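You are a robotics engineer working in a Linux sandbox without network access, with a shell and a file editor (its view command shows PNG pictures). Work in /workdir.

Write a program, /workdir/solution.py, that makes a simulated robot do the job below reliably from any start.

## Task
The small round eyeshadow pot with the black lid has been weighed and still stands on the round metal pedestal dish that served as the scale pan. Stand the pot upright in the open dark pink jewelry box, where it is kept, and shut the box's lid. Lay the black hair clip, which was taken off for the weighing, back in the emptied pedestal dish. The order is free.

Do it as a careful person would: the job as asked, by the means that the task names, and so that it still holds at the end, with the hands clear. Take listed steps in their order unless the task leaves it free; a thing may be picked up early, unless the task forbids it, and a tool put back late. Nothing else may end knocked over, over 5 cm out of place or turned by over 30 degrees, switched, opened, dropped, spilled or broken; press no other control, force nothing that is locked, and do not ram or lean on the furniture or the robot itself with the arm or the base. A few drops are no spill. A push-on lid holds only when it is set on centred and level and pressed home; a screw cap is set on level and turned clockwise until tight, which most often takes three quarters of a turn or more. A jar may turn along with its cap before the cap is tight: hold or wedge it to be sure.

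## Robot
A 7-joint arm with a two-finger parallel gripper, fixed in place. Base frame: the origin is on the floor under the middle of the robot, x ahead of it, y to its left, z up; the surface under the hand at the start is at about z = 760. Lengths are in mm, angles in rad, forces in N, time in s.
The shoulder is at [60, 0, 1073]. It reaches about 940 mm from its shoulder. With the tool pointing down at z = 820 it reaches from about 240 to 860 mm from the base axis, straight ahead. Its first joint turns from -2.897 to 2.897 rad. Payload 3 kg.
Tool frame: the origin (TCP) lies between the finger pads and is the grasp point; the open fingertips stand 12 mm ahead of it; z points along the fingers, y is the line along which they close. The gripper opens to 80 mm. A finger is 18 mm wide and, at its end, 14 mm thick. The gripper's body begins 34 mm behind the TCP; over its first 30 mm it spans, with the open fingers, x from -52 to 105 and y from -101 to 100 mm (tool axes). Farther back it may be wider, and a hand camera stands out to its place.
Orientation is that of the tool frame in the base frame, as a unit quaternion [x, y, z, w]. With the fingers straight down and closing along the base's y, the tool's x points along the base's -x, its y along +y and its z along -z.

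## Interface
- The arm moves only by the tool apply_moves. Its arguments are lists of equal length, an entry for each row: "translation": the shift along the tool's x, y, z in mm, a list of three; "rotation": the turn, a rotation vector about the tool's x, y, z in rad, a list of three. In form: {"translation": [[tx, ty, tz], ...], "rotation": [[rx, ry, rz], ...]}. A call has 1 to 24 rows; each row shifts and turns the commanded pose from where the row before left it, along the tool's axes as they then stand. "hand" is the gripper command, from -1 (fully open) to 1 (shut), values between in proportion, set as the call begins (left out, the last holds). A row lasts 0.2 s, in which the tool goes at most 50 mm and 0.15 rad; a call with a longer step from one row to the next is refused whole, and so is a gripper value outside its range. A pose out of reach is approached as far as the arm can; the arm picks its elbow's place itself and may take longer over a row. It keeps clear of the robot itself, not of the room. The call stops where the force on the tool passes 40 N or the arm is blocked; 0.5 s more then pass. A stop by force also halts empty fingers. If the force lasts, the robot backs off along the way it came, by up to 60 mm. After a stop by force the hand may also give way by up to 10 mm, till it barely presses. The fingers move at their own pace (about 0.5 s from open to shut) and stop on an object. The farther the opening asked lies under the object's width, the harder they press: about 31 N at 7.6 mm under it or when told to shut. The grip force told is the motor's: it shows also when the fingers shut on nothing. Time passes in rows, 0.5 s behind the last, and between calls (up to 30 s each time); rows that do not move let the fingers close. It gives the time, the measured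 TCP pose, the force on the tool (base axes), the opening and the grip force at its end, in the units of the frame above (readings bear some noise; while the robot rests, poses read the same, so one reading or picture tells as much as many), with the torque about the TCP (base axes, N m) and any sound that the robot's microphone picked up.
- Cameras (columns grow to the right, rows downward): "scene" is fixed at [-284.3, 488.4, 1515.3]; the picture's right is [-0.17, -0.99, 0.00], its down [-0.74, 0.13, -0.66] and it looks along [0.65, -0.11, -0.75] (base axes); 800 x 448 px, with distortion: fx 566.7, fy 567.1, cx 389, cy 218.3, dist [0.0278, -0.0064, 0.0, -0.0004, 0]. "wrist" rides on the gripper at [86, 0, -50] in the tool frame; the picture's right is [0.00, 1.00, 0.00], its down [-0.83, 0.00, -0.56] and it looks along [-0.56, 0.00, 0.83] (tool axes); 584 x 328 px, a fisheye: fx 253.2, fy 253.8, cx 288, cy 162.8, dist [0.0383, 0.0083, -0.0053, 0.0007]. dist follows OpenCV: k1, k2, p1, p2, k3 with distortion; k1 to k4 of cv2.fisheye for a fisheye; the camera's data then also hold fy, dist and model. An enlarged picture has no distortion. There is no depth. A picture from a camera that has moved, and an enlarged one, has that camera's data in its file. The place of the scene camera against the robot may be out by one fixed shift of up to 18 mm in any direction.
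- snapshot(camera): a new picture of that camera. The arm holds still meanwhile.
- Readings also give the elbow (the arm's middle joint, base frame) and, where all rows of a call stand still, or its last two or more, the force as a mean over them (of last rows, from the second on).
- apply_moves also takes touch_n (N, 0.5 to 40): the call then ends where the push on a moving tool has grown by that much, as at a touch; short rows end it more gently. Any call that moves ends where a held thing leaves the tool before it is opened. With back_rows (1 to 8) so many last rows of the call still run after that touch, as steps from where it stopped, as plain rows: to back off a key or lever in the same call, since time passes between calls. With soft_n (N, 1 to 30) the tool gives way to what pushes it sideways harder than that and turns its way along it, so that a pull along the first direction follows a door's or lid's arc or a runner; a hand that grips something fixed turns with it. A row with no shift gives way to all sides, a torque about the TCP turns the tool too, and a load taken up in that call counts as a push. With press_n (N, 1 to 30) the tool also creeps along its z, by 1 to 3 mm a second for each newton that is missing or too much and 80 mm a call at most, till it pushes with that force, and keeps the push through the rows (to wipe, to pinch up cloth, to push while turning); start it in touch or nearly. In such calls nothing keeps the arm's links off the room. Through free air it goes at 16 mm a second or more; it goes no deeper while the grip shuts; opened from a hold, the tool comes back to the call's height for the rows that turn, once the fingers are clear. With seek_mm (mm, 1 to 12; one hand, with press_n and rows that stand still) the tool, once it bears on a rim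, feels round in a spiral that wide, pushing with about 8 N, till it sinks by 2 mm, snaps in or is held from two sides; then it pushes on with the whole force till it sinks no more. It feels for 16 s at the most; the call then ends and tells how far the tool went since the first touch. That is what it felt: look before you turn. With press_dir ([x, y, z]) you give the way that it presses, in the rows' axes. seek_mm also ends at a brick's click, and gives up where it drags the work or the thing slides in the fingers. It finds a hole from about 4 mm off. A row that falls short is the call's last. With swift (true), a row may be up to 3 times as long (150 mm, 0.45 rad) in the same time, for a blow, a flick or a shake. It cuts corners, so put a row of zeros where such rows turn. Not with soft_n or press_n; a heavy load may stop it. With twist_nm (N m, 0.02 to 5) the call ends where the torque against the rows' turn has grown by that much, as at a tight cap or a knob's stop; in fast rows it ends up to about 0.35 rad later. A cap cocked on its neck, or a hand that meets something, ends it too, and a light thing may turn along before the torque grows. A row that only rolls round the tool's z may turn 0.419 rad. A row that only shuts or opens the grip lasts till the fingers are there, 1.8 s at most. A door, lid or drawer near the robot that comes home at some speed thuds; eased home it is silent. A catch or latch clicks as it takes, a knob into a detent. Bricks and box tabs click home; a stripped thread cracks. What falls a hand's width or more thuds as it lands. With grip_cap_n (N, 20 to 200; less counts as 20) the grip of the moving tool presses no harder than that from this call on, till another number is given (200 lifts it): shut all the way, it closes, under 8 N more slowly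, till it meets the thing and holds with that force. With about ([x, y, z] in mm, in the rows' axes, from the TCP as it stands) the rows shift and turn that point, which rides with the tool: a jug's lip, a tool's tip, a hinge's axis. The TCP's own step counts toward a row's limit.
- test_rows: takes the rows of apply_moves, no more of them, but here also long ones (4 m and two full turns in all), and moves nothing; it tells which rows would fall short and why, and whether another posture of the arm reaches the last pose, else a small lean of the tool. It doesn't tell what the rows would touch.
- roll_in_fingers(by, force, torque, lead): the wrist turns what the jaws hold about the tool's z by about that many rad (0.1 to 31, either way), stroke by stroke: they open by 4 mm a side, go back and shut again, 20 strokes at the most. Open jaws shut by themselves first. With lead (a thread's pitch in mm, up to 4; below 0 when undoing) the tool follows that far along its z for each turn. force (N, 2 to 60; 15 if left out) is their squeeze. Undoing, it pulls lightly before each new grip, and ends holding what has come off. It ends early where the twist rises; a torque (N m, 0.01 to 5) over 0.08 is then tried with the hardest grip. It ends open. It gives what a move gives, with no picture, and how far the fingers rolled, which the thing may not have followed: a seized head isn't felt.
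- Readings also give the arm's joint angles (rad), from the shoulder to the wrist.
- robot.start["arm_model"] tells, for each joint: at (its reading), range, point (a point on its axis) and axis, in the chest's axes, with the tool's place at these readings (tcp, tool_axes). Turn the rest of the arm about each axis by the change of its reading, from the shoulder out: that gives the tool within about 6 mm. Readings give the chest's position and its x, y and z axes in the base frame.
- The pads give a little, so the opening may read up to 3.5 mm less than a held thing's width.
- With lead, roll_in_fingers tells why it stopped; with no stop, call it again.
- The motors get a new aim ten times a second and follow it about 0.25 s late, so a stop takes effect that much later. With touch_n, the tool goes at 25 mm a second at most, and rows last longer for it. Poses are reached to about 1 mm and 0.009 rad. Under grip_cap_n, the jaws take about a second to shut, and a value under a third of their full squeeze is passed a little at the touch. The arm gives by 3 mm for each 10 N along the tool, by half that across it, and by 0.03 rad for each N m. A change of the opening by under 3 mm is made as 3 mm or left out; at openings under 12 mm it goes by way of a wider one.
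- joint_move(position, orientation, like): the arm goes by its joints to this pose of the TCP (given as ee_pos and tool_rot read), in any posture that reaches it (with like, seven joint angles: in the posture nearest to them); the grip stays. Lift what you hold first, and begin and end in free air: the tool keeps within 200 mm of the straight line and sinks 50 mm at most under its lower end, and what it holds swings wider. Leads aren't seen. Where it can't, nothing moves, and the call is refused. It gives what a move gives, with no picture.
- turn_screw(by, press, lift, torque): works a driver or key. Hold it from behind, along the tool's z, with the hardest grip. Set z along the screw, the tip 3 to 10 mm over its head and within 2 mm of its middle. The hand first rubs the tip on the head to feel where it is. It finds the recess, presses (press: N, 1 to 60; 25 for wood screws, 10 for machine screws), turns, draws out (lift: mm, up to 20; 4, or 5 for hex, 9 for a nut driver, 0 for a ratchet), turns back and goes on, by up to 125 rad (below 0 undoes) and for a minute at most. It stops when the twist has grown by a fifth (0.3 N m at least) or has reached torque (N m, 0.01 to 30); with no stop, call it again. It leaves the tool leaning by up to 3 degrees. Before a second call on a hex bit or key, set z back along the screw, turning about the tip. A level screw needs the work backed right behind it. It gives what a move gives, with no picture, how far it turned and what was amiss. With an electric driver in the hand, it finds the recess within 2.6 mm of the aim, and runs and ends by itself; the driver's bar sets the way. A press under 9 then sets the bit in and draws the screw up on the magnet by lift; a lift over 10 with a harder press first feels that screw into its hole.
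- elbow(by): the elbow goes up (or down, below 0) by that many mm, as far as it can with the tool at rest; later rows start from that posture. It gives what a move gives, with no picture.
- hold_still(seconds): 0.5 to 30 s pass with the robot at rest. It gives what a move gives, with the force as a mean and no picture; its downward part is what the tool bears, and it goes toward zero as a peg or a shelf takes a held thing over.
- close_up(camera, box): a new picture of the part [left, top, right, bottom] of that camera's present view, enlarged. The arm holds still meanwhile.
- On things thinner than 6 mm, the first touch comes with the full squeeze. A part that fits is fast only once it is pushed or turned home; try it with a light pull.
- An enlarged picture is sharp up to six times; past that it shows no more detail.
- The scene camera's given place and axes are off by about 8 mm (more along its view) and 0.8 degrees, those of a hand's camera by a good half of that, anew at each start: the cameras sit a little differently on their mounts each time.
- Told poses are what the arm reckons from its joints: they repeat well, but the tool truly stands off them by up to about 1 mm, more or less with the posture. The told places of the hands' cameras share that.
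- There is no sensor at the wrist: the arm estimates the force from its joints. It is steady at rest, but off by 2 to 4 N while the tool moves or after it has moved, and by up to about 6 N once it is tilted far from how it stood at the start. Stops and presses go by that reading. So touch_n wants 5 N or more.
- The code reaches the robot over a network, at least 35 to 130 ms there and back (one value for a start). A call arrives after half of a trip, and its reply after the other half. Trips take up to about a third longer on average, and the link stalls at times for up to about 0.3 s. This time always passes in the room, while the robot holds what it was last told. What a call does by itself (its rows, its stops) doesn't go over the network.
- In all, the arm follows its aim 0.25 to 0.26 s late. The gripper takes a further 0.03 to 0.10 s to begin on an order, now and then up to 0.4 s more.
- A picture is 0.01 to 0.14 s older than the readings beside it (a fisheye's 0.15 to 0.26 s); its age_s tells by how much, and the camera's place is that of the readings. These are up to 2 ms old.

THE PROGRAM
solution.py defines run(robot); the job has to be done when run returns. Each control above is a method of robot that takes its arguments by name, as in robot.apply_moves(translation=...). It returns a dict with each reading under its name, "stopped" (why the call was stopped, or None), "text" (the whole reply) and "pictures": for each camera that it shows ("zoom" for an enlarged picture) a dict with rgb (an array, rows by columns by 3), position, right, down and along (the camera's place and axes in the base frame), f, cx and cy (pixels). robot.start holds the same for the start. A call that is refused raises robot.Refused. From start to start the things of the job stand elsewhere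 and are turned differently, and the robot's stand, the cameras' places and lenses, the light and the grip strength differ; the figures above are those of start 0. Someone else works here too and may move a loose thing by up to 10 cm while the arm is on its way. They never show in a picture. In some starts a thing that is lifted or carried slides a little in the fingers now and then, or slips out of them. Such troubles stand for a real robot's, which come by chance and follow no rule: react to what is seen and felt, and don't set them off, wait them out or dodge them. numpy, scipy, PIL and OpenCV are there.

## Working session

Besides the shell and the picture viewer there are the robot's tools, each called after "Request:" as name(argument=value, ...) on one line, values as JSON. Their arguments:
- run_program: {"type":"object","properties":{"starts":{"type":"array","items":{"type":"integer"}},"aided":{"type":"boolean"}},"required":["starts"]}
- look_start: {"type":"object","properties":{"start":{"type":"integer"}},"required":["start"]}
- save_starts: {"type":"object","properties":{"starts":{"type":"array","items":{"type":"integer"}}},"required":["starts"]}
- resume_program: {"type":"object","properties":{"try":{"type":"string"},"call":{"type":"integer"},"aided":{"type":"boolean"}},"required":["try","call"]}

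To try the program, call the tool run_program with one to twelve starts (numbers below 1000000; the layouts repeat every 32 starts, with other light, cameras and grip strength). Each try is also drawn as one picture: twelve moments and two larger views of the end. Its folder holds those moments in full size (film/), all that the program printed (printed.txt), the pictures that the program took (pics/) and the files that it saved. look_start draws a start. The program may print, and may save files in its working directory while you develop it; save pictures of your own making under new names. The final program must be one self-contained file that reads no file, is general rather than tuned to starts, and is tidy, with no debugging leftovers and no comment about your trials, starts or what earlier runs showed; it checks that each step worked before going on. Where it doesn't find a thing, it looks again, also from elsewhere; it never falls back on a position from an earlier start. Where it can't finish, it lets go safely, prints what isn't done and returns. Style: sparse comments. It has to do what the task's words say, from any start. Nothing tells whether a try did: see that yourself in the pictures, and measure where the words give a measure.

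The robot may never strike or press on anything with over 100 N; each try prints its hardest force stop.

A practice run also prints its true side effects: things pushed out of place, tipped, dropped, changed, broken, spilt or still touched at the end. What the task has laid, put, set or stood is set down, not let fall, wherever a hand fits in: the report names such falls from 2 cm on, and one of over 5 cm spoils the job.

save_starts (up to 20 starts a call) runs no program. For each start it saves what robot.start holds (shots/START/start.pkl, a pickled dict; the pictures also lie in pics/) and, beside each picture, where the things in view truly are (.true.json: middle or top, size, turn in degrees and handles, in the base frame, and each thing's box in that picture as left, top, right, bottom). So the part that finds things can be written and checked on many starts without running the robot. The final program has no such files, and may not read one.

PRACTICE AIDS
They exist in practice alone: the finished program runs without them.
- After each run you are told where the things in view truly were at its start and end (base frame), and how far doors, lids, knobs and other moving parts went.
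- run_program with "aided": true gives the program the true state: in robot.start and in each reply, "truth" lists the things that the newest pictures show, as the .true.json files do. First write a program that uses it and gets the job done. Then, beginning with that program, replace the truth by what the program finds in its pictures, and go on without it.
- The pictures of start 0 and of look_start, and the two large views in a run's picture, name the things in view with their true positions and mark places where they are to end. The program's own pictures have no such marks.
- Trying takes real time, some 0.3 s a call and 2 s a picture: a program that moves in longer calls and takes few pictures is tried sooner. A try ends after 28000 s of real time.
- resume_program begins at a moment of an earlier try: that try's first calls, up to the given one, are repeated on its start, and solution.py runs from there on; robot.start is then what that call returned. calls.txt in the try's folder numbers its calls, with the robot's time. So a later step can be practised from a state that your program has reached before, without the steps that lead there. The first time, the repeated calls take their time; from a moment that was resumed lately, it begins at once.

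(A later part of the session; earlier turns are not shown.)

```bash
cd /workdir; cat dev/p3_task.py
```

```text
# ---------------------------------------------------------------- ways to do each step

POT_GAP = 59.0
# The grasp point stands this far above the pot's top, so that the fingers hold its lid.
POT_GRIP = 1.0
TURNING = np.radians(np.arange(-30, 51, 5))


def from_above(poses, *distances, back=Z):
    return np.stack([shifted(poses, distance * back) for distance in distances], 1)


def ways_back(room, thing, axes, slant):
    """Straight up or back along the fingers, and the cost of taking the thing out that way."""
    back = np.where(slant[:, None], -axes[..., 2], Z)
    clear = np.min([room(thing.balls()[:, :3] + distance * back[:, None]) for distance in (20, 45, 70)], (0, 2))
    return back, 3 * slant + 10 * np.clip(5 - clear, 0, 10)


def backward(stroke):
    """The way back along a stroke, for each millimetre of height."""
    return (stroke[0] - stroke[-1])[:3] / (stroke[0] - stroke[-1])[2]


def turn_cost(arm, poses):
    return np.abs(arm.unwound(poses[:, None])[:, 0, 3] - arm.pose[3])


def viewing(arm, room, target, watch, height, yaw=None):
    """Hand poses about this high over the table from which its camera sees the watched points."""
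    turn, pitch, back, rise = grid(np.radians(np.arange(0, 360, 20)), np.radians([0, -15, 15]),
                                   (0, 60, 120), (0, 50, 110))
    place = on_table(target) + (height + rise)[:, None] * Z - back[:, None] * heading(turn)
    poses = make_pose(place, hand_axes(turn, pitch))
    costs = 2 * turn_cost(arm, poses) if yaw is None else 10 * np.abs(wrap(turn - yaw))
    costs += 20 * np.abs(pitch) + back / 30 + rise / 10 + np.maximum(length(place[:, :2]) - 700, 0) / 5
    return Task(poses[:, None], costs, [room], np.vstack([hand_balls(arm.gap), arm.load]), 15, 30, watch)


def upright_pitch(up):
    """The hand's pitch at which a pot with this axis (in the hand's axes) stands upright."""
    return np.arctan2(up[..., 0], -up[..., 2])


def pitches_for_box(arm, room):
    """The cost of standing the pot in the box, for each pitch at which it may be taken."""
    costs = {}
    for pitch in np.radians([0, -7, 7, -14, 14, -21, 21]):
        up = Z @ hand_axes(0.0, pitch)
        best = arm.rank(pot_setting(room, Pot(-up * (POT_GRIP + POT_HEIGHT / 2), up), [pitch]), count=1)
        costs[pitch] = best[0][0] if best else 200.0
        if costs[pitch] < 10:
            break
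    return costs


def pot_gripping(arm, room, pot, pitch_costs):
    """By its top if it is level; on its side across its axis, so that the hand can right it."""
    if pot.level:
        yaws, alongs, rises = np.radians(np.arange(0, 360, 10)), [0], [POT_HEIGHT / 2 + POT_GRIP]
    else:
        yaws, alongs, rises = np.arctan2(pot.up[1], pot.up[0]) + np.array([0, np.pi]), (5, -2), (1, 4, 7)
    yaw, pitch, roll, along, rise, slant = grid(yaws, pitch_costs, np.radians([0, -12, 12, -18, 18]),
                                                alongs, rises, (0, 1))
    axes = hand_axes(yaw, pitch, roll)
    poses = make_pose(pot.centre + np.outer(along, pot.up) + np.outer(rise, Z), axes)
    needed = upright_pitch(pot.up @ axes)
    back, costs = ways_back(room, pot, axes, slant)
    costs += (np.array([pitch_costs[key] for key in pitch]) + 40 * np.abs(roll) + (rise - along) / 3
              + 25 * np.abs(needed - np.clip(needed, *TURNING[[0, -1]])) + turn_cost(arm, poses))
    return Task(from_above(poses, 75, 50, 25, 0, back=back), costs, [room], hand_balls(POT_GAP), 1.5, 8, pot.top())


def pot_righting(arm, room, held):
    """Sets the pot in the middle of the dish, turned as far toward upright as the hand can."""
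    yaw, pitch = grid(np.radians(np.arange(0, 360, 15)), TURNING)
    axes = hand_axes(yaw, pitch)
    tilt, height = stance(axes @ held.up)
    poses = make_pose(room.dish + (DISH_FLOOR + height[:, None]) * Z - axes @ held.centre, axes)
    return Task(from_above(poses, 60, 30, 0), 40 * tilt + turn_cost(arm, poses), [room], hand_balls(POT_GAP), 2, 6)


def pot_setting(room, held, pitches):
    """The hand is longer than the box, so it rolls until one end dips in and the pot's edge is down."""
    box = room.box
    flip, roll, pitch, out, along, drop = grid(
        (0, np.pi), np.radians([0, -10, 10, -14, 14, -18, 18]), pitches,
        (-28, -14, 0, 10, 20, 30), (30, 36, 42, 47), (0, 3, 6, 9, 12, 16, 22, 30))
    axes = hand_axes(box.yaw + flip, pitch, roll)
    tilt, height = stance(axes @ held.up)
    height += drop
    side = np.where(roll * np.cos(flip) > 0, -1, 1)
    centre = box.world(np.stack([out, along * side, BOX_WALL + height], -1))
    poses = make_pose(centre - axes @ held.centre, axes)
    fall = height - POT_HEIGHT / 2
    costs = (fall + drop) / 2 + 2 * np.maximum(fall - 15, 0) + 100 * np.maximum(tilt - 0.37, 0)
    return Task(from_above(poses, 110, 70, 30, 0), costs, [room], hand_balls(55), 3, 6)


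def lid_pushing(arm, room):
    """Shut fingers go behind the lid's free edge and follow its arc, leaning out where it is far."""
    box = room.box
    yaw, lean, along, depth = grid(np.radians(np.arange(0, 360, 20)) + box.yaw,
                                   np.radians([0, 15, 28, 38, 46]), (0, -45, 45, -75, 75), (17, 9))
    on_tab = (along == 0) & (depth < 17)
    spots = np.column_stack([LID_LENGTH + TAB_LENGTH * on_tab - depth, along, np.full(len(yaw), LID_THICK + 45)])
    outward = np.cross(heading(arm.model.bearing(box.foot)), Z)
    boxes = [replace(box, lid=angle) for angle in np.linspace(box.lid, max(box.lid - 1.0, 0.1), 6)]
    reaches = np.array([length(state.on_lid(spots) - arm.model.points[0]) for state in boxes])
    leans = lean * np.maximum(1 - (reaches.max(0) - reaches) / 140, 0)
    steps, fingers = [], finger_balls(0)
    for state, leaning in zip(boxes, leans):
        axes = turned(outward, leaning) @ hand_axes(yaw)
        poses = make_pose(state.on_lid(spots + np.outer(10 * np.sin(leaning), X)) - TIP * axes[..., 2], axes)
        normal = state.on_lid(Z) - state.on_lid(0 * Z)
        for _ in range(5):
            poses = shifted(poses, -hand_clearance(state.lid_distance, poses, fingers)[:, None] * normal)
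        if not steps:
            behind = shifted(poses, 14 * normal)
            steps = [shifted(behind, 45 * Z), shifted(behind, 22 * Z), behind]
        steps.append(poses)
    steps.append(shifted(steps[-1], 40 * Z))
    strokes = np.stack(steps, 1)
    strokes[..., 3] = np.unwrap(strokes[..., 3])
    rooms = [replace(room, box=state) for state in boxes[:1] * 3 + boxes + boxes[-1:]]
    costs = 12 * lean + np.abs(along) / 25 + (17 - depth) / 2 + turn_cost(arm, steps[0])
    return Task(strokes, costs, rooms, PALM, 6, 20)


def lid_pressing(arm, room):
    yaw, lean, along = grid(np.radians(np.arange(0, 360, 30)) + room.box.yaw, np.radians([0, 10, 20, 30]),
                            (0, -35, 35))
    outward = np.cross(heading(arm.model.bearing(room.box.foot)), Z)
    axes = turned(outward, lean) @ hand_axes(yaw)
    spots = np.column_stack([np.full(len(yaw), LID_LENGTH - 18), along, np.full(len(yaw), LID_THICK)])
    poses = make_pose(replace(room.box, lid=0.0).on_lid(spots), axes)
    poses = shifted(poses, -TIP * axes[..., 2] + 10 * np.sin(lean)[:, None] * Z)
    costs = 25 * lean + np.abs(along) / 15 + turn_cost(arm, poses)
    return Task(from_above(poses, 70, 25, 0), costs, [room], PALM, 5, 20)


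def clip_gripping(arm, room, clip, span):
    """By its sides, if need be askew, so that it turns into the jaws; or, with its length as span, by its ends."""
    skews, alongs = (np.arange(-40, 41, 10), (0, -7, 7)) if span < CLIP_LENGTH else ((80, 90, 100), [0])
    flip, skew, pitch, along, slant = grid((0, np.pi), np.radians(skews), np.radians(np.arange(-36, 49, 12)),
                                           alongs, (0, 1))
    axes = hand_axes(clip.yaw + flip + skew, pitch)
    # Pitched fingers pinch the clip with their lower corners.
    corner = 9 * np.clip(pitch / 0.6, -1, 1)
    tips = (clip.centre + np.outer(along, heading(clip.yaw))
            + np.outer((10 - np.abs(corner)) * np.sin(np.abs(pitch)) - CLIP_HEIGHT / 2, Z))
    poses = make_pose(tips - TIP * axes[..., 2] + corner[:, None] * axes[..., 0], axes)
    back, costs = ways_back(room, clip, axes, slant)
    costs += 15 * np.abs(skew - skew.mean()) + 12 * np.abs(pitch) + np.abs(along) / 3 + turn_cost(arm, poses)
    # The fingertips go down till they touch the surface, so they are left out.
    balls = hand_balls(span + 25)
    return Task(from_above(poses, 105, 70, 35, 0, back=back), costs, [replace(room, floor=TABLE - 50)],
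                balls[balls[:, 2] < 6], 4, 15, clip.outline())


def clip_touching(arm, room, clip):
    """Shut fingers come down on the clip's back, on the side away from the dish's wall."""
    yaw, inward = grid(np.radians(np.arange(0, 360, 90)) + clip.yaw, (0, 0.1, 0.2))
    spots = clip.centre + np.outer(inward, on_table(room.dish) - on_table(clip.centre))
    poses = make_pose(spots + (CLIP_HEIGHT / 2 + TIP) * Z, hand_axes(yaw))
    return Task(from_above(poses, 70, 35, 0), 10 * inward + turn_cost(arm, poses), [room], hand_balls(0), 1, 4)


def clip_laying(arm, room, grip):
    """At the lean that took the clip, or at less if the dish has no room for that."""
    yaw, share = grid(np.radians(np.arange(0, 360, 15)), (1, 0.65))
    axes = rotation(np.outer(share, [*grip.stroke[-1, 4:], 0])) @ hand_axes(grip.stroke[-1, 3])
    axes = turned(Z, yaw) @ axes
    poses = make_pose(room.dish + (DISH_FLOOR + CLIP_HEIGHT / 2) * Z - axes @ grip.thing.centre, axes)
    costs = 30 * (1 - share) + turn_cost(arm, poses)
    return Task(from_above(poses, 45, 25, 0), costs, [room], PALM, 5, 20, dish_ring(room.dish))


# ---------------------------------------------------------------- the job

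SIGHT = 275.0
ALONG_PADS = X + Z
# Turn about the robot, distance from it, and the camera's heading from straight outward.
LOOKOUTS = ((0, 450, 0), (0, 600, 1.6), (0, 600, -1.6), (-0.4, 500, 0), (0.4, 500, 0),
            (-0.7, 560, -1.0), (0.7, 560, 1.0))


@dataclass
class Grip:
    """A thing in the hand's axes, the opening that held it and the stroke that took it."""
    thing: object
    gap: float
    stroke: np.ndarray


class Job:
    def __init__(self, robot):
        self.arm = Arm(robot)
        self.eyes = Eyes(robot, self.arm)
        self.room = Room()
        self.ahead = min(self.arm.model.bearing(self.arm.pose), HOME[0])
        self.pot = self.clip = self.pot_width = None
        self.grip = self.laid = self.last_place = None
        self.bound_for_box = self.latched = False

    # Moving

    def look_at(self, target, watch, height=SIGHT, yaw=None):
        self.arm.approach(self.room, viewing(self.arm, self.room, target, watch, height, yaw))

    def line_up(self, plan, look):
        """Goes to the start of the best stroke and looks again; returns the corrected stroke."""
        for _ in range(4):
            task = plan()
            index = self.arm.approach(self.room, task)
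            try:
                look()
            except Trouble:
                # What the hand's camera cannot see from here stays as it was seen before.
                if task.watch is None or self.arm.unseen(self.room, self.arm.pose[None], task.watch)[0] < 0.3:
                    raise
            stroke = plan().strokes[index]
            change = stroke[-1] - task.strokes[index, -1]
            if length(change[:3]) < 6 and abs(wrap(change[3])) < 0.08:
                return stroke
        raise Trouble('the thing does not stay where it was seen')

    def lower(self, stroke, spare=0.0):
        """Follows the stroke down till a touch; returns how far above its end the hand stopped."""
        if self.arm.move([*stroke[:-1], shifted(stroke[-1], 5 * backward(stroke))], step=10, touch_n=8)['arrived']:
            self.arm.move(shifted(stroke[-1], -spare * backward(stroke)), step=0.6, touch_n=6)
        return self.arm.position[2] - stroke[-1, 2]

    def rise_to(self, z, back=Z):
        for _ in range(3):
            left = z - self.arm.pose[2]
            if left > 3:
                self.arm.move([shifted(self.arm.pose, height * back) for height in (min(left, 4), left)], step=12)

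    def let_go(self, gap, stroke):
        self.arm.set_gap(gap)
        self.grip, self.arm.load = None, NO_LOAD
        self.rise_to(stroke[0, 2], backward(stroke))

    def close_on(self, stroke, low, high, spare=0.0):
        """Goes down and shuts the fingers on something of this width."""
        self.laid, opening = None, self.arm.gap
        short = self.lower(stroke, spare)
        if self.arm.reply['stopped'] and stroke[-1, 2] > TABLE + DISH_FLOOR:
            # Fingers that shut while they touch the dish would drag it along.
            self.arm.move(shifted(self.arm.pose, 2 * Z))
        if short > 3.5 or not low < self.arm.set_gap(0) < high or self.arm.reply['stopped']:
            self.let_go(opening, stroke)
            raise Trouble('the fingers did not get hold of the thing')

    def lift(self, thing, stroke):
        self.grip, self.arm.load = Grip(thing, self.arm.gap, stroke), thing.balls()
        self.rise_to(self.arm.pose[2] + 45, backward(stroke))
        self.check_hold()

    def check_hold(self):
        if self.grip and self.arm.gap < 0.6 * self.grip.gap:
            self.grip, self.arm.load, self.last_place = None, NO_LOAD, self.arm.position
            raise Trouble('the thing slipped out of the fingers')

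    def release(self, gap, stroke):
        self.check_hold()
        self.laid = self.arm.position + self.arm.axes @ self.grip.thing.centre
        self.let_go(gap, stroke)

    # Looking

    def outlooks(self):
        """Pictures from where the hand is, then from other places."""
        yield [self.eyes.scene(), self.eyes.wide()]
        for turn, distance, yaw in LOOKOUTS:
            try:
                self.look_at(distance * heading(self.ahead + turn), None, SIGHT + 60, self.ahead + turn + yaw)
            except Trouble:
                self.check_hold()
                continue
            yield [self.eyes.wide()]

    def box_from(self, view, near=None):
        """Takes the box's state from this picture if it shows that well."""
        patch, last = pink_patch(view, near), self.room.box
        if patch is None:
            return False
        if last is None or last.lid > 1.5:
            box = patch.search(np.radians(np.arange(0, 360, 15)), [LID_OPEN])
        else:
            box = patch.search(last.yaw + np.radians([-40, -20, 0, 20, 40]), [0.04, 0.8, 1.3, LID_OPEN])
        if patch.match(box) < (0.6 if near is None else 0.8) or not in_reach(box.foot):
            return False
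        self.room.box = box
        return True

    def measure_box(self):
        for turn in (None, 1.6, 1.6):
            box = self.room.box
            self.look_at(box.foot, box.corners(), SIGHT + 15, turn and self.arm.pose[3] + turn)
            if self.box_from(self.eyes.wide(), box.foot) and length(self.room.box.foot - box.foot) < 40:
                return True
        return False

    def find_box(self):
        if self.room.box is not None and self.measure_box():
            return
        for views in self.outlooks():
            if any(self.box_from(view) for view in views) and self.measure_box():
                return
        raise Trouble('the box is not in sight')

    def check_box(self):
        """From close by the box is only partly seen, so it is measured anew if it seems to have moved."""
        known = self.room.box
        patch = pink_patch(self.eyes.wide(), known.foot)
        if patch is not None:
            seen = patch.fit(known, (8, 2), 0.05)
            if patch.match(seen) > 0.75 and length(seen.corners() - known.corners()).max() < 10:
                return
        self.rise_to(TABLE + 200)
        self.find_box()

    def see_dish(self):
        """Looks from where the hand is; returns the picture and the rim's pixels."""
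        view = self.eyes.close(self.room.dish + DISH_RIM * Z, DISH_RADIUS + 25)
        seen = dish_rim(view, self.room.dish, 25, darkness=0.4)
        if seen is None:
            view = self.eyes.wide()
            seen = dish_rim(view, self.room.dish, 120)
        if seen is None:
            raise Trouble('the dish is not where it was')
        self.room.dish = seen[0]
        return view, view.project(seen[1])

    def view_dish(self, yaw=None):
        self.look_at(self.room.dish, dish_ring(self.room.dish), SIGHT, yaw)
        return self.see_dish()

    def find_dish(self):
        known = [] if self.room.dish is None else [self.room.dish]
        for self.room.dish in chain(known, (place for views in self.outlooks() for place in dish_places(views))):
            try:
                return self.view_dish()
            except Trouble:
                self.check_hold()
        self.room.dish = known[0] if known else None
        raise Trouble('the dish is not in sight')

    def dish_views(self):
        """Pictures of the dish from two sides, since a glint may hide what lies in it."""
        yield self.find_dish()[0]
        yield self.view_dish(self.arm.pose[3] + 1.6)[0]

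    def in_dish(self, clip):
        return length(clip.centre - self.room.dish - DISH_FLOOR * Z) < 45

    def floor_under(self, point):
        if self.room.box.covers(point):
            return on_table(point) + (BOX_RIM + LID_THICK if self.latched else BOX_WALL) * Z
        in_dish = length((point - self.room.dish)[:2]) < DISH_RADIUS and point[2] > TABLE + DISH_FLOOR - 10
        return on_table(point) + in_dish * DISH_FLOOR * Z

    def pots_at(self, point, half):
        return pot_sightings(self.eyes.close(point, half + 27), self.floor_under(point), half)

    def see_pot(self):
        """A pot on its side shows too little of its outline from close by, so it stays as seen from above."""
        if self.pot.level:
            view = self.eyes.close(self.pot.centre, 55)
            score, pot = PotSearch(view, self.floor_under(self.pot.centre), 28).level()
            if score < 0.46:
                raise Trouble('the pot is not where it was')
            self.pot.centre = pot.centre

    def pots_in_box(self):
        self.find_box()
        box = self.room.box
        view = self.eyes.close(box.foot + BOX_WALL * Z, 125)
        return [pair for along in (-48, 0, 48) for pair in pot_sightings(view, box.world([0, along, BOX_WALL]), 42)
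                if box.covers(pair[1].centre)]

    def pot_places(self):
        """Dark patches on the table, and the ground that the dish hides from above."""
        last = self.room.dish if self.last_place is None else self.last_place
        hidden = sorted(self.room.dish + circle(85, 6), key=self.room.box.body_distance)
        for views in self.outlooks():
            hints = likeliest(pair for view in views for pair in pot_hints(view, last))
            yield from [hint.centre for hint in hints if self.room(hint.centre) > 0][:2] + hidden

    def pot_searches(self):
        """Looks where the pot was put, then in the dish and the box, then all over the table."""
        if self.laid is not None:
            sightings = list(self.pots_at(self.laid, 28))
            self.find_box()
            yield sightings
        for view in self.dish_views():
            yield pot_sightings(view, self.room.dish + DISH_FLOOR * Z, 36)
        yield self.pots_in_box()
        checked = []
        for place in map(on_table, self.pot_places()):
            if not self.room.box.covers(place) and all(length(place - other) > 25 for other in checked):
                checked.append(place)
                with suppress(Trouble):
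                    self.look_at(place, Pot(place + POT_HEIGHT / 2 * Z, Z).top(), 190)
                    yield self.pots_at(place, 50)

    def find_pot(self):
        for sightings in self.pot_searches():
            for pot in likeliest(sightings):
                self.pot, self.last_place = pot, pot.centre
                return
        raise Trouble('the pot is not in sight')

    def see_clip(self):
        floor = self.clip.centre - CLIP_HEIGHT / 2 * Z
        seen = likeliest(clip_sightings(self.eyes.close(self.clip.centre, 55), floor, 60, 0.6))
        if not seen:
            raise Trouble('the clip is not where it was')
        turn = wrap(2 * (seen[0].yaw - self.clip.yaw)) / 2
        self.clip = Clip(seen[0].centre, self.clip.yaw + turn)

    def clip_places(self):
        if self.clip is not None:
            for view in self.dish_views():
                sightings = clip_sightings(view, self.room.dish + DISH_FLOOR * Z, 70, 0.6)
                yield from likeliest(pair for pair in sightings if self.in_dish(pair[1]))
        lid = self.room.box.foot + (BOX_RIM + LID_THICK) * Z
        for views in self.outlooks():
            sightings = []
            for view in views:
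                sightings += clip_sightings(view, TABLE * Z + 500 * heading(self.ahead), 560, 1.5)
                sightings += [pair for pair in clip_sightings(view, lid, 130, 1.5)
                              if self.latched and self.room.box.covers(pair[1].centre)]
            yield from [clip for clip in likeliest(sightings) if self.room(clip.centre) > 0][:2]

    def find_clip(self):
        for self.clip in self.clip_places():
            with suppress(Trouble):
                if self.laid is None or length(self.clip.centre - self.laid) > 15:
                    self.look_at(self.clip.centre, self.clip.outline(), self.clip.centre[2] - TABLE + 170)
                    self.see_clip()
                return
        raise Trouble('the clip is not in sight')

    # The steps; each tells whether its aim is met, and is called again if not.

    def survey(self):
        if self.arm.near_mast:
            self.arm.go_home()
        # The dish is spotted first, since the arm may hide it once it is over the box.
        self.room.dish = next(dish_places(next(self.outlooks())), None)
        if self.room.box is None:
            self.find_box()
        self.find_dish()
        outward = self.arm.model.bearing(self.room.dish)
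        rims = [self.view_dish(outward + turn) for turn in (-1.3, 0.2, 1.7)]
        self.eyes.mount, self.room.dish = calibrate(rims, self.room.dish)
        self.find_box()
        self.ahead = self.arm.model.bearing((self.room.box.foot + self.room.dish) / 2)
        return True

    def direct_pitches(self):
        """The pitches and their costs if the pot can be taken so that it goes straight into the box."""
        if self.pot.upright:
            costs = pitches_for_box(self.arm, self.room)
            if self.arm.rank(pot_gripping(self.arm, self.room, self.pot, costs), count=1):
                return costs
        return None

    def take_pot(self):
        """The pot's lid is wider than its body, so the opening tells if it stands upside down."""
        arm, direct = self.arm, self.direct_pitches()
        pitch_costs = direct or dict(zip(TURNING, 4 * np.abs(TURNING)))
        arm.set_gap(POT_GAP)
        stroke = self.line_up(lambda: pot_gripping(arm, self.room, self.pot, pitch_costs), self.see_pot)
        self.close_on(stroke, 39, 49)
        self.pot_width = self.pot_width or arm.gap
        if self.pot.upright and arm.gap < self.pot_width - 1:
            self.pot.up = -Z
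            self.let_go(POT_GAP, stroke)
            self.take_pot()
        else:
            self.bound_for_box = bool(direct)
            up = self.pot.up @ arm.axes * ALONG_PADS
            self.lift(Pot((self.pot.centre - arm.position) @ arm.axes * ALONG_PADS, up / length(up)), stroke)

    def right_pot(self):
        task = pot_righting(self.arm, self.room, self.grip.thing)
        stroke = task.strokes[self.arm.approach(self.room, task)]
        self.check_hold()
        if not -8 < self.lower(stroke, 9) < 12:
            raise Trouble("the pot did not meet the dish's floor")
        self.release(POT_GAP, stroke)

    def set_pot_in_box(self):
        held = self.grip.thing
        pitches = upright_pitch(held.up) + np.radians([0, -6, 6])
        stroke = self.line_up(lambda: pot_setting(self.room, held, pitches), self.check_box)
        self.check_hold()
        if self.lower(stroke) > 9:
            raise Trouble('the hand met something on its way into the box')
        self.release(55, stroke)

    def stow_pot(self):
        if self.grip:
            self.find_box()
            self.find_dish()
        else:
            self.find_pot()
            if self.pot.level and self.room.box.covers(self.pot.centre):
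                if not self.pot.upright:
                    print('Not done: the pot is upside down in the box, too deep to be taken again.')
                elif self.laid is None:
                    print('The pot fell into the box, too deep to be taken again.')
                return True
            self.take_pot()
        if self.bound_for_box:
            self.set_pot_in_box()
        else:
            self.right_pot()
        return False

    def shut_lid(self):
        arm = self.arm
        arm.set_gap(0)
        self.find_box()
        if self.room.box.lid > 0.2:
            stroke = self.line_up(lambda: lid_pushing(arm, self.room), self.check_box)
            if not arm.move(stroke[:3], step=10, touch_n=8)['arrived']:
                raise Trouble('the hand met something behind the lid')
            self.room.box = replace(self.room.box, lid=1.2)
            arm.shunned.append(arm.goal)
            arm.move(stroke[3:], step=8, touch_n=25)
            self.rise_to(stroke[2, 2] + 30)
            return False
        stroke = self.line_up(lambda: lid_pressing(arm, self.room), self.check_box)
        if self.lower(stroke, 4) > 12:
            raise Trouble('the hand met something above the lid')
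        reply = arm.reply
        for _ in range(12):
            if 'click' in reply['text'] or reply['ft_force'][2] > 32:
                break
            reply = arm.move(shifted(arm.pose, -2.5 * Z))
        self.latched = 'click' in reply['text']
        if not self.latched:
            self.rise_to(stroke[1, 2])
            self.latched = abs(self.lower(stroke[1:], 4)) < 2.2
        self.rise_to(stroke[0, 2])
        return self.latched

    def clip_span(self):
        """The clip's width or else its length, whichever the hand has room to grip; or None."""
        for span in (CLIP_WIDTH, CLIP_LENGTH):
            if self.arm.rank(clip_gripping(self.arm, self.room, self.clip, span), count=1):
                return span
        return None

    def take_clip(self):
        arm, span = self.arm, self.clip_span() or CLIP_WIDTH
        arm.set_gap(span + 25)
        stroke = self.line_up(lambda: clip_gripping(arm, self.room, self.clip, span), self.see_clip)
        self.close_on(stroke, 4, span + 5, spare=4)
        centre = (self.clip.centre - arm.position) @ arm.axes * ALONG_PADS
        self.lift(Clip(centre, np.pi / 2 if arm.gap > 30 else 0.0), stroke)

    def draw_clip_in(self):
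        """Draws a clip that lies too near the dish's wall for the fingers to the middle."""
        arm = self.arm
        arm.set_gap(0)
        task = clip_touching(arm, self.room, self.clip)
        stroke = task.strokes[arm.approach(self.room, task)]
        self.lower(stroke, 4)
        pressed = shifted(arm.pose, -1.8 * Z)
        arm.move([pressed, shifted(pressed, self.room.dish - on_table(self.clip.centre))], step=3)
        self.rise_to(stroke[0, 2])

    def lay_clip(self):
        if self.grip:
            self.find_dish()
        else:
            self.find_clip()
            if self.in_dish(self.clip):
                if self.laid is not None:
                    return True
                if not self.clip_span():
                    self.draw_clip_in()
                    return False
            self.take_clip()
        stroke = self.line_up(lambda: clip_laying(self.arm, self.room, self.grip), self.see_dish)
        self.check_hold()
        if not -3.5 < self.lower(stroke, 4) < 10:
            raise Trouble("the clip did not meet the dish's floor")
        self.release(self.arm.gap + 14, stroke)
        return False

    def attempt(self, step, tries=16):
        self.laid = None
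        for _ in range(tries):
            try:
                if step():
                    return True
            except (Trouble, ValueError, self.arm.robot.Refused) as trouble:
                print(f'{step.__name__}: {trouble}')
                self.arm.shunned.append(self.arm.goal)
                self.recover()
        self.put_back()
        return False

    def recover(self):
        self.rise_to(TABLE + 170)
        with suppress(Trouble):
            self.check_hold()
        if twist(self.arm.joints) > 0.4:
            self.rise_to(TABLE + 330)
            self.arm.go_home()

    def put_back(self):
        """Sets a thing that is still held down where it was taken, or else on what lies below."""
        if self.grip:
            arm, stroke = self.arm, self.grip.stroke
            try:
                arm.approach(self.room, Task(stroke[None], np.zeros(1), [self.room], PALM, 0, 1))
            except Trouble:
                stroke = np.array([arm.pose, shifted(arm.pose, (TABLE + TIP - arm.pose[2]) * Z)])
            self.lower(stroke)
            self.let_go(arm.gap + 14, stroke)


def run(robot):
    job = Job(robot)
    found = job.attempt(job.survey, 5)
    stowed = found and job.attempt(job.stow_pot)
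    shut = stowed and job.attempt(job.shut_lid)
    laid = stowed and job.attempt(job.lay_clip)
    job.rise_to(TABLE + 220)
    for done, what in ((stowed, 'the pot is not in the box'), (shut, "the box's lid is not shut"),
                       (laid, 'the clip is not in the dish')):
        if not done:
            print(f'Not done: {what}.')
```

```bash
cd /workdir; cat dev/p0_head.py dev/p1_motion.py
```

```text
"""Put the eyeshadow pot in the jewelry box, shut the lid, lay the hair clip in the dish."""
from contextlib import suppress
from dataclasses import dataclass, replace
from itertools import chain, product

import cv2
import numpy as np
from scipy import ndimage, optimize
from scipy.spatial.transform import Rotation

# Sizes in mm; heights are above the table.
TABLE = 760.0
BOX_HALF = np.array([65.0, 95.0])
BOX_WALL, BOX_RIM = 5.0, 85.0
HINGE = np.array([-67.0, 0.0, BOX_RIM])
LID_LENGTH, LID_THICK, TAB_LENGTH, LID_OPEN = 132.0, 17.0, 12.0, np.radians(100)
DISH_RADIUS, DISH_RIM, DISH_FLOOR = 65.0, 93.0, 74.0
POT_RADIUS, POT_HEIGHT = 22.5, 25.0
CLIP_LENGTH, CLIP_WIDTH, CLIP_HEIGHT = 52.0, 11.0, 7.0
TIP = 12.0
NEAR, FAR = 320.0, 880.0
MAST, MAST_RADIUS = np.array([-155.0, 168.0]), 25.0

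X, Y, Z = np.eye(3)
DOWN = np.diag([-1.0, 1.0, -1.0])


class Trouble(Exception):
    """A step did not work out."""


# ---------------------------------------------------------------- geometry

def rotation(vector):
    vector = np.asarray(vector, float)
    return Rotation.from_rotvec(vector.reshape(-1, 3)).as_matrix().reshape(vector.shape + (3,))


def turned(axis, angle):
    return rotation(np.multiply.outer(angle, axis))


def wrap(angle):
    return (angle + np.pi) % (2 * np.pi) - np.pi


def length(vector):
    return np.sqrt(np.einsum('...i,...i', vector, vector))


def heading(angle):
    return np.stack([np.cos(angle), np.sin(angle), np.zeros_like(angle)], -1)


def circle(radius, count):
    return radius * heading(np.arange(count) * 2 * np.pi / count)


def grid(*values):
    return np.array(list(product(*values)), float).T


def hand_axes(yaw, pitch=0.0, roll=0.0):
    """Fingers down at this yaw, then rolled about the hand's x and pitched about its y."""
    return turned(Z, yaw) @ DOWN @ turned(X, roll) @ turned(Y, pitch)


def make_pose(position, axes):
    """A pose is (x, y, z, yaw, lean about x, lean about y), which interpolates well."""
    lean = np.cross(-Z, axes[..., 2])
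    size = length(lean)[..., None]
    lean = lean * np.arctan2(size, -axes[..., 2, 2, None]) / np.maximum(size, 1e-9)
    level = rotation(-lean) @ axes @ DOWN
    yaw = np.arctan2(level[..., 1, 0], level[..., 0, 0])[..., None]
    shape = np.broadcast_shapes(np.shape(position)[:-1], yaw.shape[:-1])
    return np.concatenate([np.broadcast_to(part, shape + part.shape[-1:])
                           for part in (np.asarray(position, float), yaw, lean[..., :2])], -1)


def pose_axes(pose):
    lean = np.concatenate([pose[..., 4:], np.zeros_like(pose[..., :1])], -1)
    return rotation(lean) @ turned(Z, pose[..., 3]) @ DOWN


def shifted(pose, shift):
    pose = np.array(pose)
    pose[..., :3] += shift
    return pose


def between(start, end, steps):
    """Poses from just after start up to end, along the last axis but one."""
    part = np.arange(1, steps + 1)[:, None] / steps
    return start[..., None, :] + part * (end - start)[..., None, :]


def camera_axes(picture):
    return np.column_stack([picture[name] for name in ('right', 'down', 'along')])


def on_table(point):
    return np.array([point[0], point[1], TABLE])


def in_reach(points):
    return (length(points[..., :2]) > NEAR) & (length(points[..., :2]) < FAR)


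def block_distance(points, low, high):
    low, high = np.asarray(low, float), np.asarray(high, float)
    over = np.abs(points - (low + high) / 2) - (high - low) / 2
    return length(np.maximum(over, 0)) + np.minimum(over.max(-1), 0)


@dataclass
class Box:
    """The box's own x points out of its front, its y along the hinge."""
    foot: np.ndarray
    yaw: float
    lid: float = LID_OPEN

    def local(self, points):
        return (points - self.foot) @ turned(Z, self.yaw)

    def world(self, points):
        return np.asarray(points, float) @ turned(Z, self.yaw).T + self.foot

    def on_lid(self, points):
        """From the lid's axes (out from the hinge, along it, through the lid) to the base frame."""
        return self.world(np.asarray(points, float) @ turned(Y, -self.lid).T + HINGE)

    def corners(self):
        rim = grid((-BOX_HALF[0], BOX_HALF[0]), (-BOX_HALF[1], BOX_HALF[1]), [BOX_RIM + 2]).T
        return np.vstack([self.world(rim), self.on_lid(grid([LID_LENGTH + 2], (-90, 90), (0, LID_THICK)).T)])

    def covers(self, point):
        return (np.abs(self.local(point)[:2]) < BOX_HALF).all()

    def body_distance(self, points):
        p, inner = self.local(points), BOX_HALF - BOX_WALL
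        solid = block_distance(p, [*-BOX_HALF, 0], [*BOX_HALF, BOX_RIM])
        return np.maximum(solid, -block_distance(p, [*-inner, BOX_WALL], [*inner, 1000]))

    def lid_distance(self, points):
        p = (self.local(points) - HINGE) @ turned(Y, -self.lid)
        slab = block_distance(p, [0, -BOX_HALF[1], 0], [LID_LENGTH, BOX_HALF[1], LID_THICK])
        return np.minimum(slab, block_distance(p, [LID_LENGTH, -21, 6], [LID_LENGTH + TAB_LENGTH, 21, 13]))


@dataclass
class Pot:
    centre: np.ndarray
    up: np.ndarray

    @property
    def level(self):
        return abs(self.up[2]) > 0.98

    @property
    def upright(self):
        return self.up[2] > 0.98

    def ring(self, radius, count):
        """Points round the pot's axis, from its middle."""
        across = Y if self.level else np.cross(Z, self.up)
        first = np.cross(self.up, across) / length(np.cross(self.up, across))
        return circle(radius, count) @ np.array([first, np.cross(self.up, first), self.up])

    def top(self):
        return self.centre + POT_HEIGHT / 2 * Z + circle(POT_RADIUS, 6)

    def balls(self):
        return np.array([(*(self.centre + point + side * (POT_HEIGHT / 2 - 2) * self.up), 3)
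                         for point in self.ring(POT_RADIUS - 2, 16) for side in (-1, 1)])


def stance(up):
    """The tilt of a pot with this axis, and its middle's height over its lowest point."""
    tilt = np.arccos(np.clip(up[..., 2], -1, 1))
    return tilt, POT_RADIUS * np.sin(tilt) + POT_HEIGHT / 2 * np.abs(np.cos(tilt))


@dataclass
class Clip:
    centre: np.ndarray
    yaw: float

    def outline(self):
        return self.centre + grid((-32, 0, 32), (-9, 9), [2]).T @ turned(Z, self.yaw).T

    def balls(self):
        return np.array([(*(self.centre + step * heading(self.yaw)), 7) for step in range(-24, 25, 8)])


def dish_ring(foot):
    return foot + (DISH_RIM + 2) * Z + circle(DISH_RADIUS + 2, 8)


def dish_distance(foot, points):
    p = points - foot
    p = np.stack([length(p[..., :2]), p[..., 2]], -1)
    bowl = block_distance(p, [-DISH_RADIUS - 1, 55], [DISH_RADIUS + 1, DISH_RIM])
    hollow = np.minimum(p[..., 1] - DISH_FLOOR, (p[..., 1] - DISH_FLOOR + 45 - p[..., 0]) / 1.42)
    return np.minimum(np.maximum(bowl, hollow), block_distance(p, [-42, 0], [42, 55]))


# ---------------------------------------------------------------- the arm's shape and motion

def outline(x, y, z, radius=3.0, spacing=8.0):
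    """Small balls just inside a rectangle that spans these x and y ranges."""
    xs, ys = (np.linspace(a + radius, b - radius, 2 + int((b - a - 2 * radius) / spacing))
              for a, b in (x, y))
    return [(u, v, z, radius) for u, v in product(xs, ys)
            if u in (xs[0], xs[-1]) or v in (ys[0], ys[-1])]


def finger_balls(gap):
    balls = []
    for z, inner, outer in ((9, 0, 14), (3, 0, 14), (-3, 0, 15), (-12, 8, 20), (-21, 12, 26), (-30, 12, 26)):
        balls += outline((-10, 10), (gap / 2 + inner, gap / 2 + outer), z)
    return np.vstack([balls, np.multiply(balls, [1, -1, 1, 1])])


def palm_balls():
    balls = []
    for z, x, y in ((-37, 20, 99), (-45, 23, 102), (-55, 25, 102), (-67, 27, 102),
                    (-80, 30, 104), (-94, 32, 106), (-108, 32, 106)):
        balls += outline((-x, x), (-y, y), z, spacing=8 if z > -60 else 14)
    for z in (-48, -62, -78, -96):
        balls += outline((-53, -28), (-15, 15), z)
    balls += [(x, 0, -93 + (x - 30) * 0.42, 8) for x in range(30, 80, 8)]
    balls += [(92, y, -65, 19) for y in (-5, 5)]
    balls += [(0, 0, z, 47) for z in (-125, -150, -175, -205, -245)]
    balls += [(0, -50, -132, 32), (0, -78, -128, 26), (0, 60, -122, 12), (0, 85, -120, 14)]
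    return np.array(balls, float)


PALM = palm_balls()
# Along the forearm, along the wrist's axis, radius.
FOREARM = np.array([(0, 0, 46), (0, 40, 47), (0, 80, 47), (-45, 88, 40), (-90, 85, 40), (-135, 70, 44),
                    (-175, 40, 56), (-215, 0, 60), (-270, 0, 60), (-330, 0, 65)], float)
NO_LOAD = np.zeros((0, 4))
HOME = np.array([0.8, -0.35, 0.0, 2.28, 0.0, 1.21, 0.0])
# Turns of the first four joints that take the forearm away behind the mast.
OFF_MAST = ((0.2, 0.1, 0.5, -0.5), (0.0, 0.1, 0.7, -0.3), (0.0, 0.0, 0.4, -0.3), (0.5, 0.0, 0.0, 0.0))


def hand_balls(gap):
    return np.vstack([PALM, finger_balls(gap)])


def hand_clearance(distance, poses, balls):
    points = poses[..., None, :3] + balls[:, :3] @ np.swapaxes(pose_axes(poses), -1, -2)
    return (distance(points) - balls[:, 3]).min(-1)


def least_change(jacobian, miss):
    normal = jacobian.transpose(0, 2, 1) @ jacobian + 2e-5 * np.eye(6)
    change = (jacobian @ np.linalg.solve(normal, miss[..., None]))[..., 0]
    return change / np.maximum(np.abs(change).max(-1, keepdims=True) / 0.5, 1)


def twist(joints):
    """How far the upper arm and the forearm are turned about their own axes."""
    return np.maximum(np.abs(joints[..., [2, 4]]) - (0.4, 1.3), 0).sum(-1)


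def strain(joints):
    """How far the arm is overstretched, folded up or twisted."""
    return 3 * np.abs(joints[..., 3] - np.clip(joints[..., 3], 1.0, 2.65)) + twist(joints)


class Kinematics:
    def __init__(self, start):
        model, chest = start['arm_model'], np.array(start['chest position'])
        self.home, self.range = np.array(model['at']), np.array(model['range'])
        self.points = np.array(model['point']) + chest
        self.axes = np.array(model['axis']) / length(np.array(model['axis']))[:, None]
        self.tcp = np.array(start['ee_pos'], float)
        self.tool = Rotation.from_quat(start['tool_rot']).as_matrix()

    def forward(self, joints):
        turns = rotation((joints - self.home)[..., None] * self.axes)
        frame, place, points, axes = np.eye(3), self.points[0], [], []
        for i, link in enumerate(np.diff([*self.points, self.tcp], axis=0)):
            frame = frame @ turns[..., i, :, :]
            points.append(np.broadcast_to(place, joints.shape[:-1] + (3,)))
            axes.append(frame @ self.axes[i])
            place = place + frame @ link
        return np.stack(points, -2), np.stack(axes, -2), place, frame @ self.tool

    def follow(self, joints, paths):
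        """Joint angles along each path (paths by steps by pose) and whether the arm can follow it."""
        joints, goals = np.tile(joints, (len(paths), 1)), pose_axes(paths)
        able, track = np.ones(len(paths), bool), []
        for step in range(paths.shape[1]):
            for _ in range(7):
                points, axes, tcp, tool = self.forward(joints)
                turn = Rotation.from_matrix(goals[:, step] @ tool.transpose(0, 2, 1)).as_rotvec()
                miss = np.hstack([(paths[:, step, :3] - tcp) / 1000, turn])
                if (length(miss[able]) < 0.001).all():
                    break
                jac = np.concatenate([np.cross(axes, tcp[:, None] - points) / 1000, axes], -1)
                change = least_change(jac, miss)
                last = np.clip(joints[:, 6] + change[:, 6], *self.range[6]) - joints[:, 6]
                at_end = np.abs(last - change[:, 6]) > 1e-9
                if at_end.any():
                    # With the last joint at its end, the elbow swings round instead.
                    rest = least_change(jac[:, :6], miss - jac[:, 6] * last[:, None])
                    change[at_end] = np.column_stack([rest, last])[at_end]
                joints = joints + change
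                joints[:, 3] = np.maximum(joints[:, 3], 0.55)
            able &= length(miss) < 0.003
            track.append(joints)
        track = np.stack(track, 1)
        low, high = self.range[:, 0] + 0.06, self.range[:, 1] - 0.06
        low[[2, 3, 6]], high[[2, 6]] = (-1.1, 0.62, -np.inf), (1.1, np.inf)
        low, high = np.minimum(low, track[:, :1]), np.maximum(high, track[:, :1])
        return track, able & ((track >= low) & (track <= high)).all((1, 2))

    def clearance(self, distance, joints):
        points, axes, _, _ = self.forward(joints)
        centres = points[..., 4:5, :] + FOREARM[:, :2] @ axes[..., 4:6, :]
        return (distance(centres) - FOREARM[:, 2]).min(-1)

    def bearing(self, pose):
        return np.arctan2(pose[..., 1] - self.points[0, 1], pose[..., 0] - self.points[0, 0])


class Arm:
    def __init__(self, robot):
        self.robot, self.model = robot, Kinematics(robot.start)
        self.note(robot.start)
        self.load, self.goal, self.shunned = NO_LOAD, self.pose, []
        picture = robot.start['pictures']['wrist']
        self.lens = (picture['position'] - self.position) @ self.axes
        self.lens_axes = self.axes.T @ camera_axes(picture)

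    def note(self, reply, aim=None):
        self.reply, self.joints, self.gap = reply, np.array(reply['joint angles']), reply['finger_gap']
        self.position = np.array(reply['ee_pos'], float)
        self.axes = Rotation.from_quat(reply['tool_rot']).as_matrix()
        self.pose = make_pose(self.position, self.axes)
        if aim is not None:
            off = Rotation.from_matrix(self.axes.T @ pose_axes(aim)).magnitude()
            if length(aim[:3] - self.position) < 1.2 and off < 0.01:
                self.pose = aim
        return reply

    def move(self, poses, step=26.0, **options):
        """Goes through the poses; returns the last reply, whose 'arrived' tells if it got there."""
        poses = np.array(poses, float).reshape(-1, 6)
        poses[:, 3] -= 2 * np.pi * np.round((poses[0, 3] - self.pose[3]) / (2 * np.pi))
        path = [self.pose]
        for pose in poses:
            change = pose - path[-1]
            steps = max(length(change[:3]) / step, length(change[3:]) / 0.13)
            if steps > 1e-6:
                path.extend(between(path[-1], pose, int(steps) + 1))
        path = np.array(path + path[-1:])
        axes = pose_axes(path)
        shifts = np.einsum('nij,ni->nj', axes[:-1], np.diff(path[:, :3], axis=0))
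        turns = Rotation.from_matrix(axes[:-1].transpose(0, 2, 1) @ axes[1:]).as_rotvec()
        for first in range(0, len(shifts), 24):
            rows = slice(first, first + 24)
            reply = self.robot.apply_moves(translation=shifts[rows].tolist(),
                                           rotation=turns[rows].tolist(), **options)
            arrived = not reply['stopped'] and 'out of reach' not in reply['text']
            self.note(reply, path[1:][rows][-1] if arrived else None)
            if not arrived:
                break
        return {**reply, 'arrived': arrived}

    def set_gap(self, gap):
        still = [[0.0, 0.0, 0.0]] * 3
        self.note(self.robot.apply_moves(translation=still, rotation=still, hand=1 - gap / 40), self.pose)
        return self.gap

    def swing_to(self, joints):
        _, _, place, axes = self.model.forward(joints)
        try:
            self.note(self.robot.joint_move(position=place.tolist(), like=joints.tolist(),
                                            orientation=Rotation.from_matrix(axes).as_quat().tolist()))
        except self.robot.Refused:
            return False
        return not self.reply['stopped']

    def go_home(self):
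        """Takes a relaxed posture; a forearm round the stand's mast backs off and straightens to pass over it."""
        if not self.swing_to(HOME) and self.near_mast:
            for turns in OFF_MAST:
                if self.swing_to(self.joints + [*turns, 0, 0, 0]):
                    break
            for joints in (self.joints, HOME):
                self.swing_to(np.array([*joints[:3], 0.7, *joints[4:]]))
            self.swing_to(HOME)

    @property
    def near_mast(self):
        return abs(self.model.bearing(self.pose)) > 1.5

    def unwound(self, strokes):
        """Gives each stroke the whole turns that keep the last joint inside its range."""
        first = strokes[:, 0]
        swing = wrap(self.model.bearing(first) - self.model.bearing(self.pose))
        last = self.joints[6] + swing - (first[:, 3] - self.pose[3])
        strokes = strokes.copy()
        turns = np.round((last - self.model.range[6].mean()) / (2 * np.pi))
        strokes[..., 3] += 2 * np.pi * turns[:, None]
        return strokes

    def route(self, room, stroke, margin, slack):
        """The lowest short way to the stroke's first pose that the arm can go, or None."""
        goal, balls = stroke[0], np.vstack([PALM, finger_balls(self.gap), self.load])
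        middle = (self.pose + goal) / 2
        ways = [np.vstack([self.pose, between(self.pose, goal, 4)])]
        costs = [0.0]
        for height, side in product((120, 160, 210, 270, 320), [0 * X, *circle(130, 8), *circle(260, 8)]):
            way = np.array([self.pose, self.pose, shifted(middle, side), goal, goal])
            way[1:4, 2] = np.maximum(way[1:4, 2], TABLE + height)
            ways.append(way)
            costs.append(length(np.diff(way[:, :3], axis=0)).sum() + 3 * height * (len(self.load) > 0))
        ways = np.array(ways)[np.argsort(costs)]
        ends = hand_clearance(room, np.array([self.pose, goal]), balls)
        for some in np.array_split(ways, [1, 8, 24, 48]):
            paths = np.concatenate([between(some[:, i], some[:, i + 1], steps)
                                    for i, steps in enumerate((6, 14, 14, 6))], 1)
            away = length(paths[:, :, None, :3] - [self.pose[:3], goal[:3]])
            need = np.minimum(margin, (ends - 1.5 + 0.04 * away).min(-1))
            whole = np.concatenate([paths, np.broadcast_to(stroke, (len(some),) + stroke.shape)], 1)
            track, able = self.model.follow(self.joints, whole)
            forearm = self.model.clearance(room, track[:, :paths.shape[1]])
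            able &= forearm.min(1) > min(2.0, self.model.clearance(room, self.joints) - 1)
            able &= strain(track).max(1) < strain(track[:, [0, paths.shape[1], -1]]).max(1) + slack
            for i in np.flatnonzero(able):
                if (hand_clearance(room, paths[i], balls) > need[i]).all():
                    return some[i]
        return None

    def unseen(self, room, poses, points):
        """The share of the points that the hand's camera would not see from each pose."""
        axes = pose_axes(poses)
        eye = (poses[:, :3] + axes @ self.lens)[:, None]
        x, y, z = np.moveaxis((points - eye) @ axes @ self.lens_axes, -1, 0)
        framed = (np.abs(np.arctan2(y, z) + 0.18) < 0.4) & (np.abs(np.arctan2(x, np.hypot(y, z))) < 0.75)
        open_air = [room(eye + part * (points - eye)) > 0 for part in np.linspace(0.05, 0.9, 24)]
        return 1 - (framed & np.all(open_air, 0)).mean(1)

    def rank(self, task, count=12):
        """The task's best strokes by cost and clearance, as (cost, index) pairs."""
        strokes, costs = self.unwound(task.strokes), task.costs
        for pose in self.shunned:
            off = strokes[:, 0] - pose
            costs = costs + 4 * ((length(off[:, :3]) < 40) & (np.abs(wrap(off[:, 3])) < 0.6))
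        best, order = [], np.argsort(costs, kind='stable')
        rooms = task.rooms * (strokes.shape[1] // len(task.rooms))
        for first in range(0, len(order), 300):
            some = order[first:first + 300]
            if len(best) >= count and costs[some[0]] > best[count - 1][0]:
                break
            clear = np.full(len(some), np.inf)
            for step in reversed(range(len(rooms))):
                clear = np.minimum(clear, hand_clearance(rooms[step], strokes[some, step], task.balls))
                some, clear = some[clear > task.least], clear[clear > task.least]
                if not len(some):
                    break
            else:
                paths = np.concatenate([between(self.pose, strokes[some, 0], 6), strokes[some, 1:]], 1)
                track, able = self.model.follow(self.joints, paths)
                track = track[:, 5:]
                forearm = np.min([self.model.clearance(room, track[:, step])
                                  for step, room in enumerate(rooms)], 0)
                total = (costs[some] + 10 * np.maximum(1 - clear / task.want, 0)
                         + 10 * np.maximum(1 - forearm / 20, 0) + 10 * strain(track).max(1))
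                if task.watch is not None:
                    total += 25 * self.unseen(rooms[0], strokes[some, 0], task.watch)
                able &= forearm > 3
                best = sorted(best + list(zip(total[able], some[able])))
        return best[:count]

    def approach(self, room, task):
        """Travels to the start of the task's best stroke and returns its index."""
        for limits, (_, index) in product(((18, 0.2), (4, 2.0)), self.rank(task)):
            way = self.route(room, self.unwound(task.strokes[index][None])[0], *limits)
            if way is not None:
                self.goal, reply = way[-1], self.move(way)
                if not reply['arrived']:
                    raise Trouble(f'the arm stopped on its way ({reply["stopped"] or "out of reach"})')
                return index
        raise Trouble('there is no clear way for the hand')


@dataclass
class Task:
    """Ways to do a step: strokes (ways by poses), their costs, and the clearance that they need."""
    strokes: np.ndarray
    costs: np.ndarray
    rooms: list
    balls: np.ndarray
    least: float
    want: float
    watch: np.ndarray = None


@dataclass
class Room:
    """Distance from points to what the hand must not hit."""
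    box: Box = None
    dish: np.ndarray = None
    floor: float = TABLE

    def __call__(self, points):
        distance = np.minimum(points[..., 2] - self.floor, length(points[..., :2] - MAST) - MAST_RADIUS)
        if self.box is not None:
            distance = np.minimum(distance, self.box.body_distance(points))
            distance = np.minimum(distance, self.box.lid_distance(points))
        if self.dish is not None:
            distance = np.minimum(distance, dish_distance(self.dish, points))
        return distance
```

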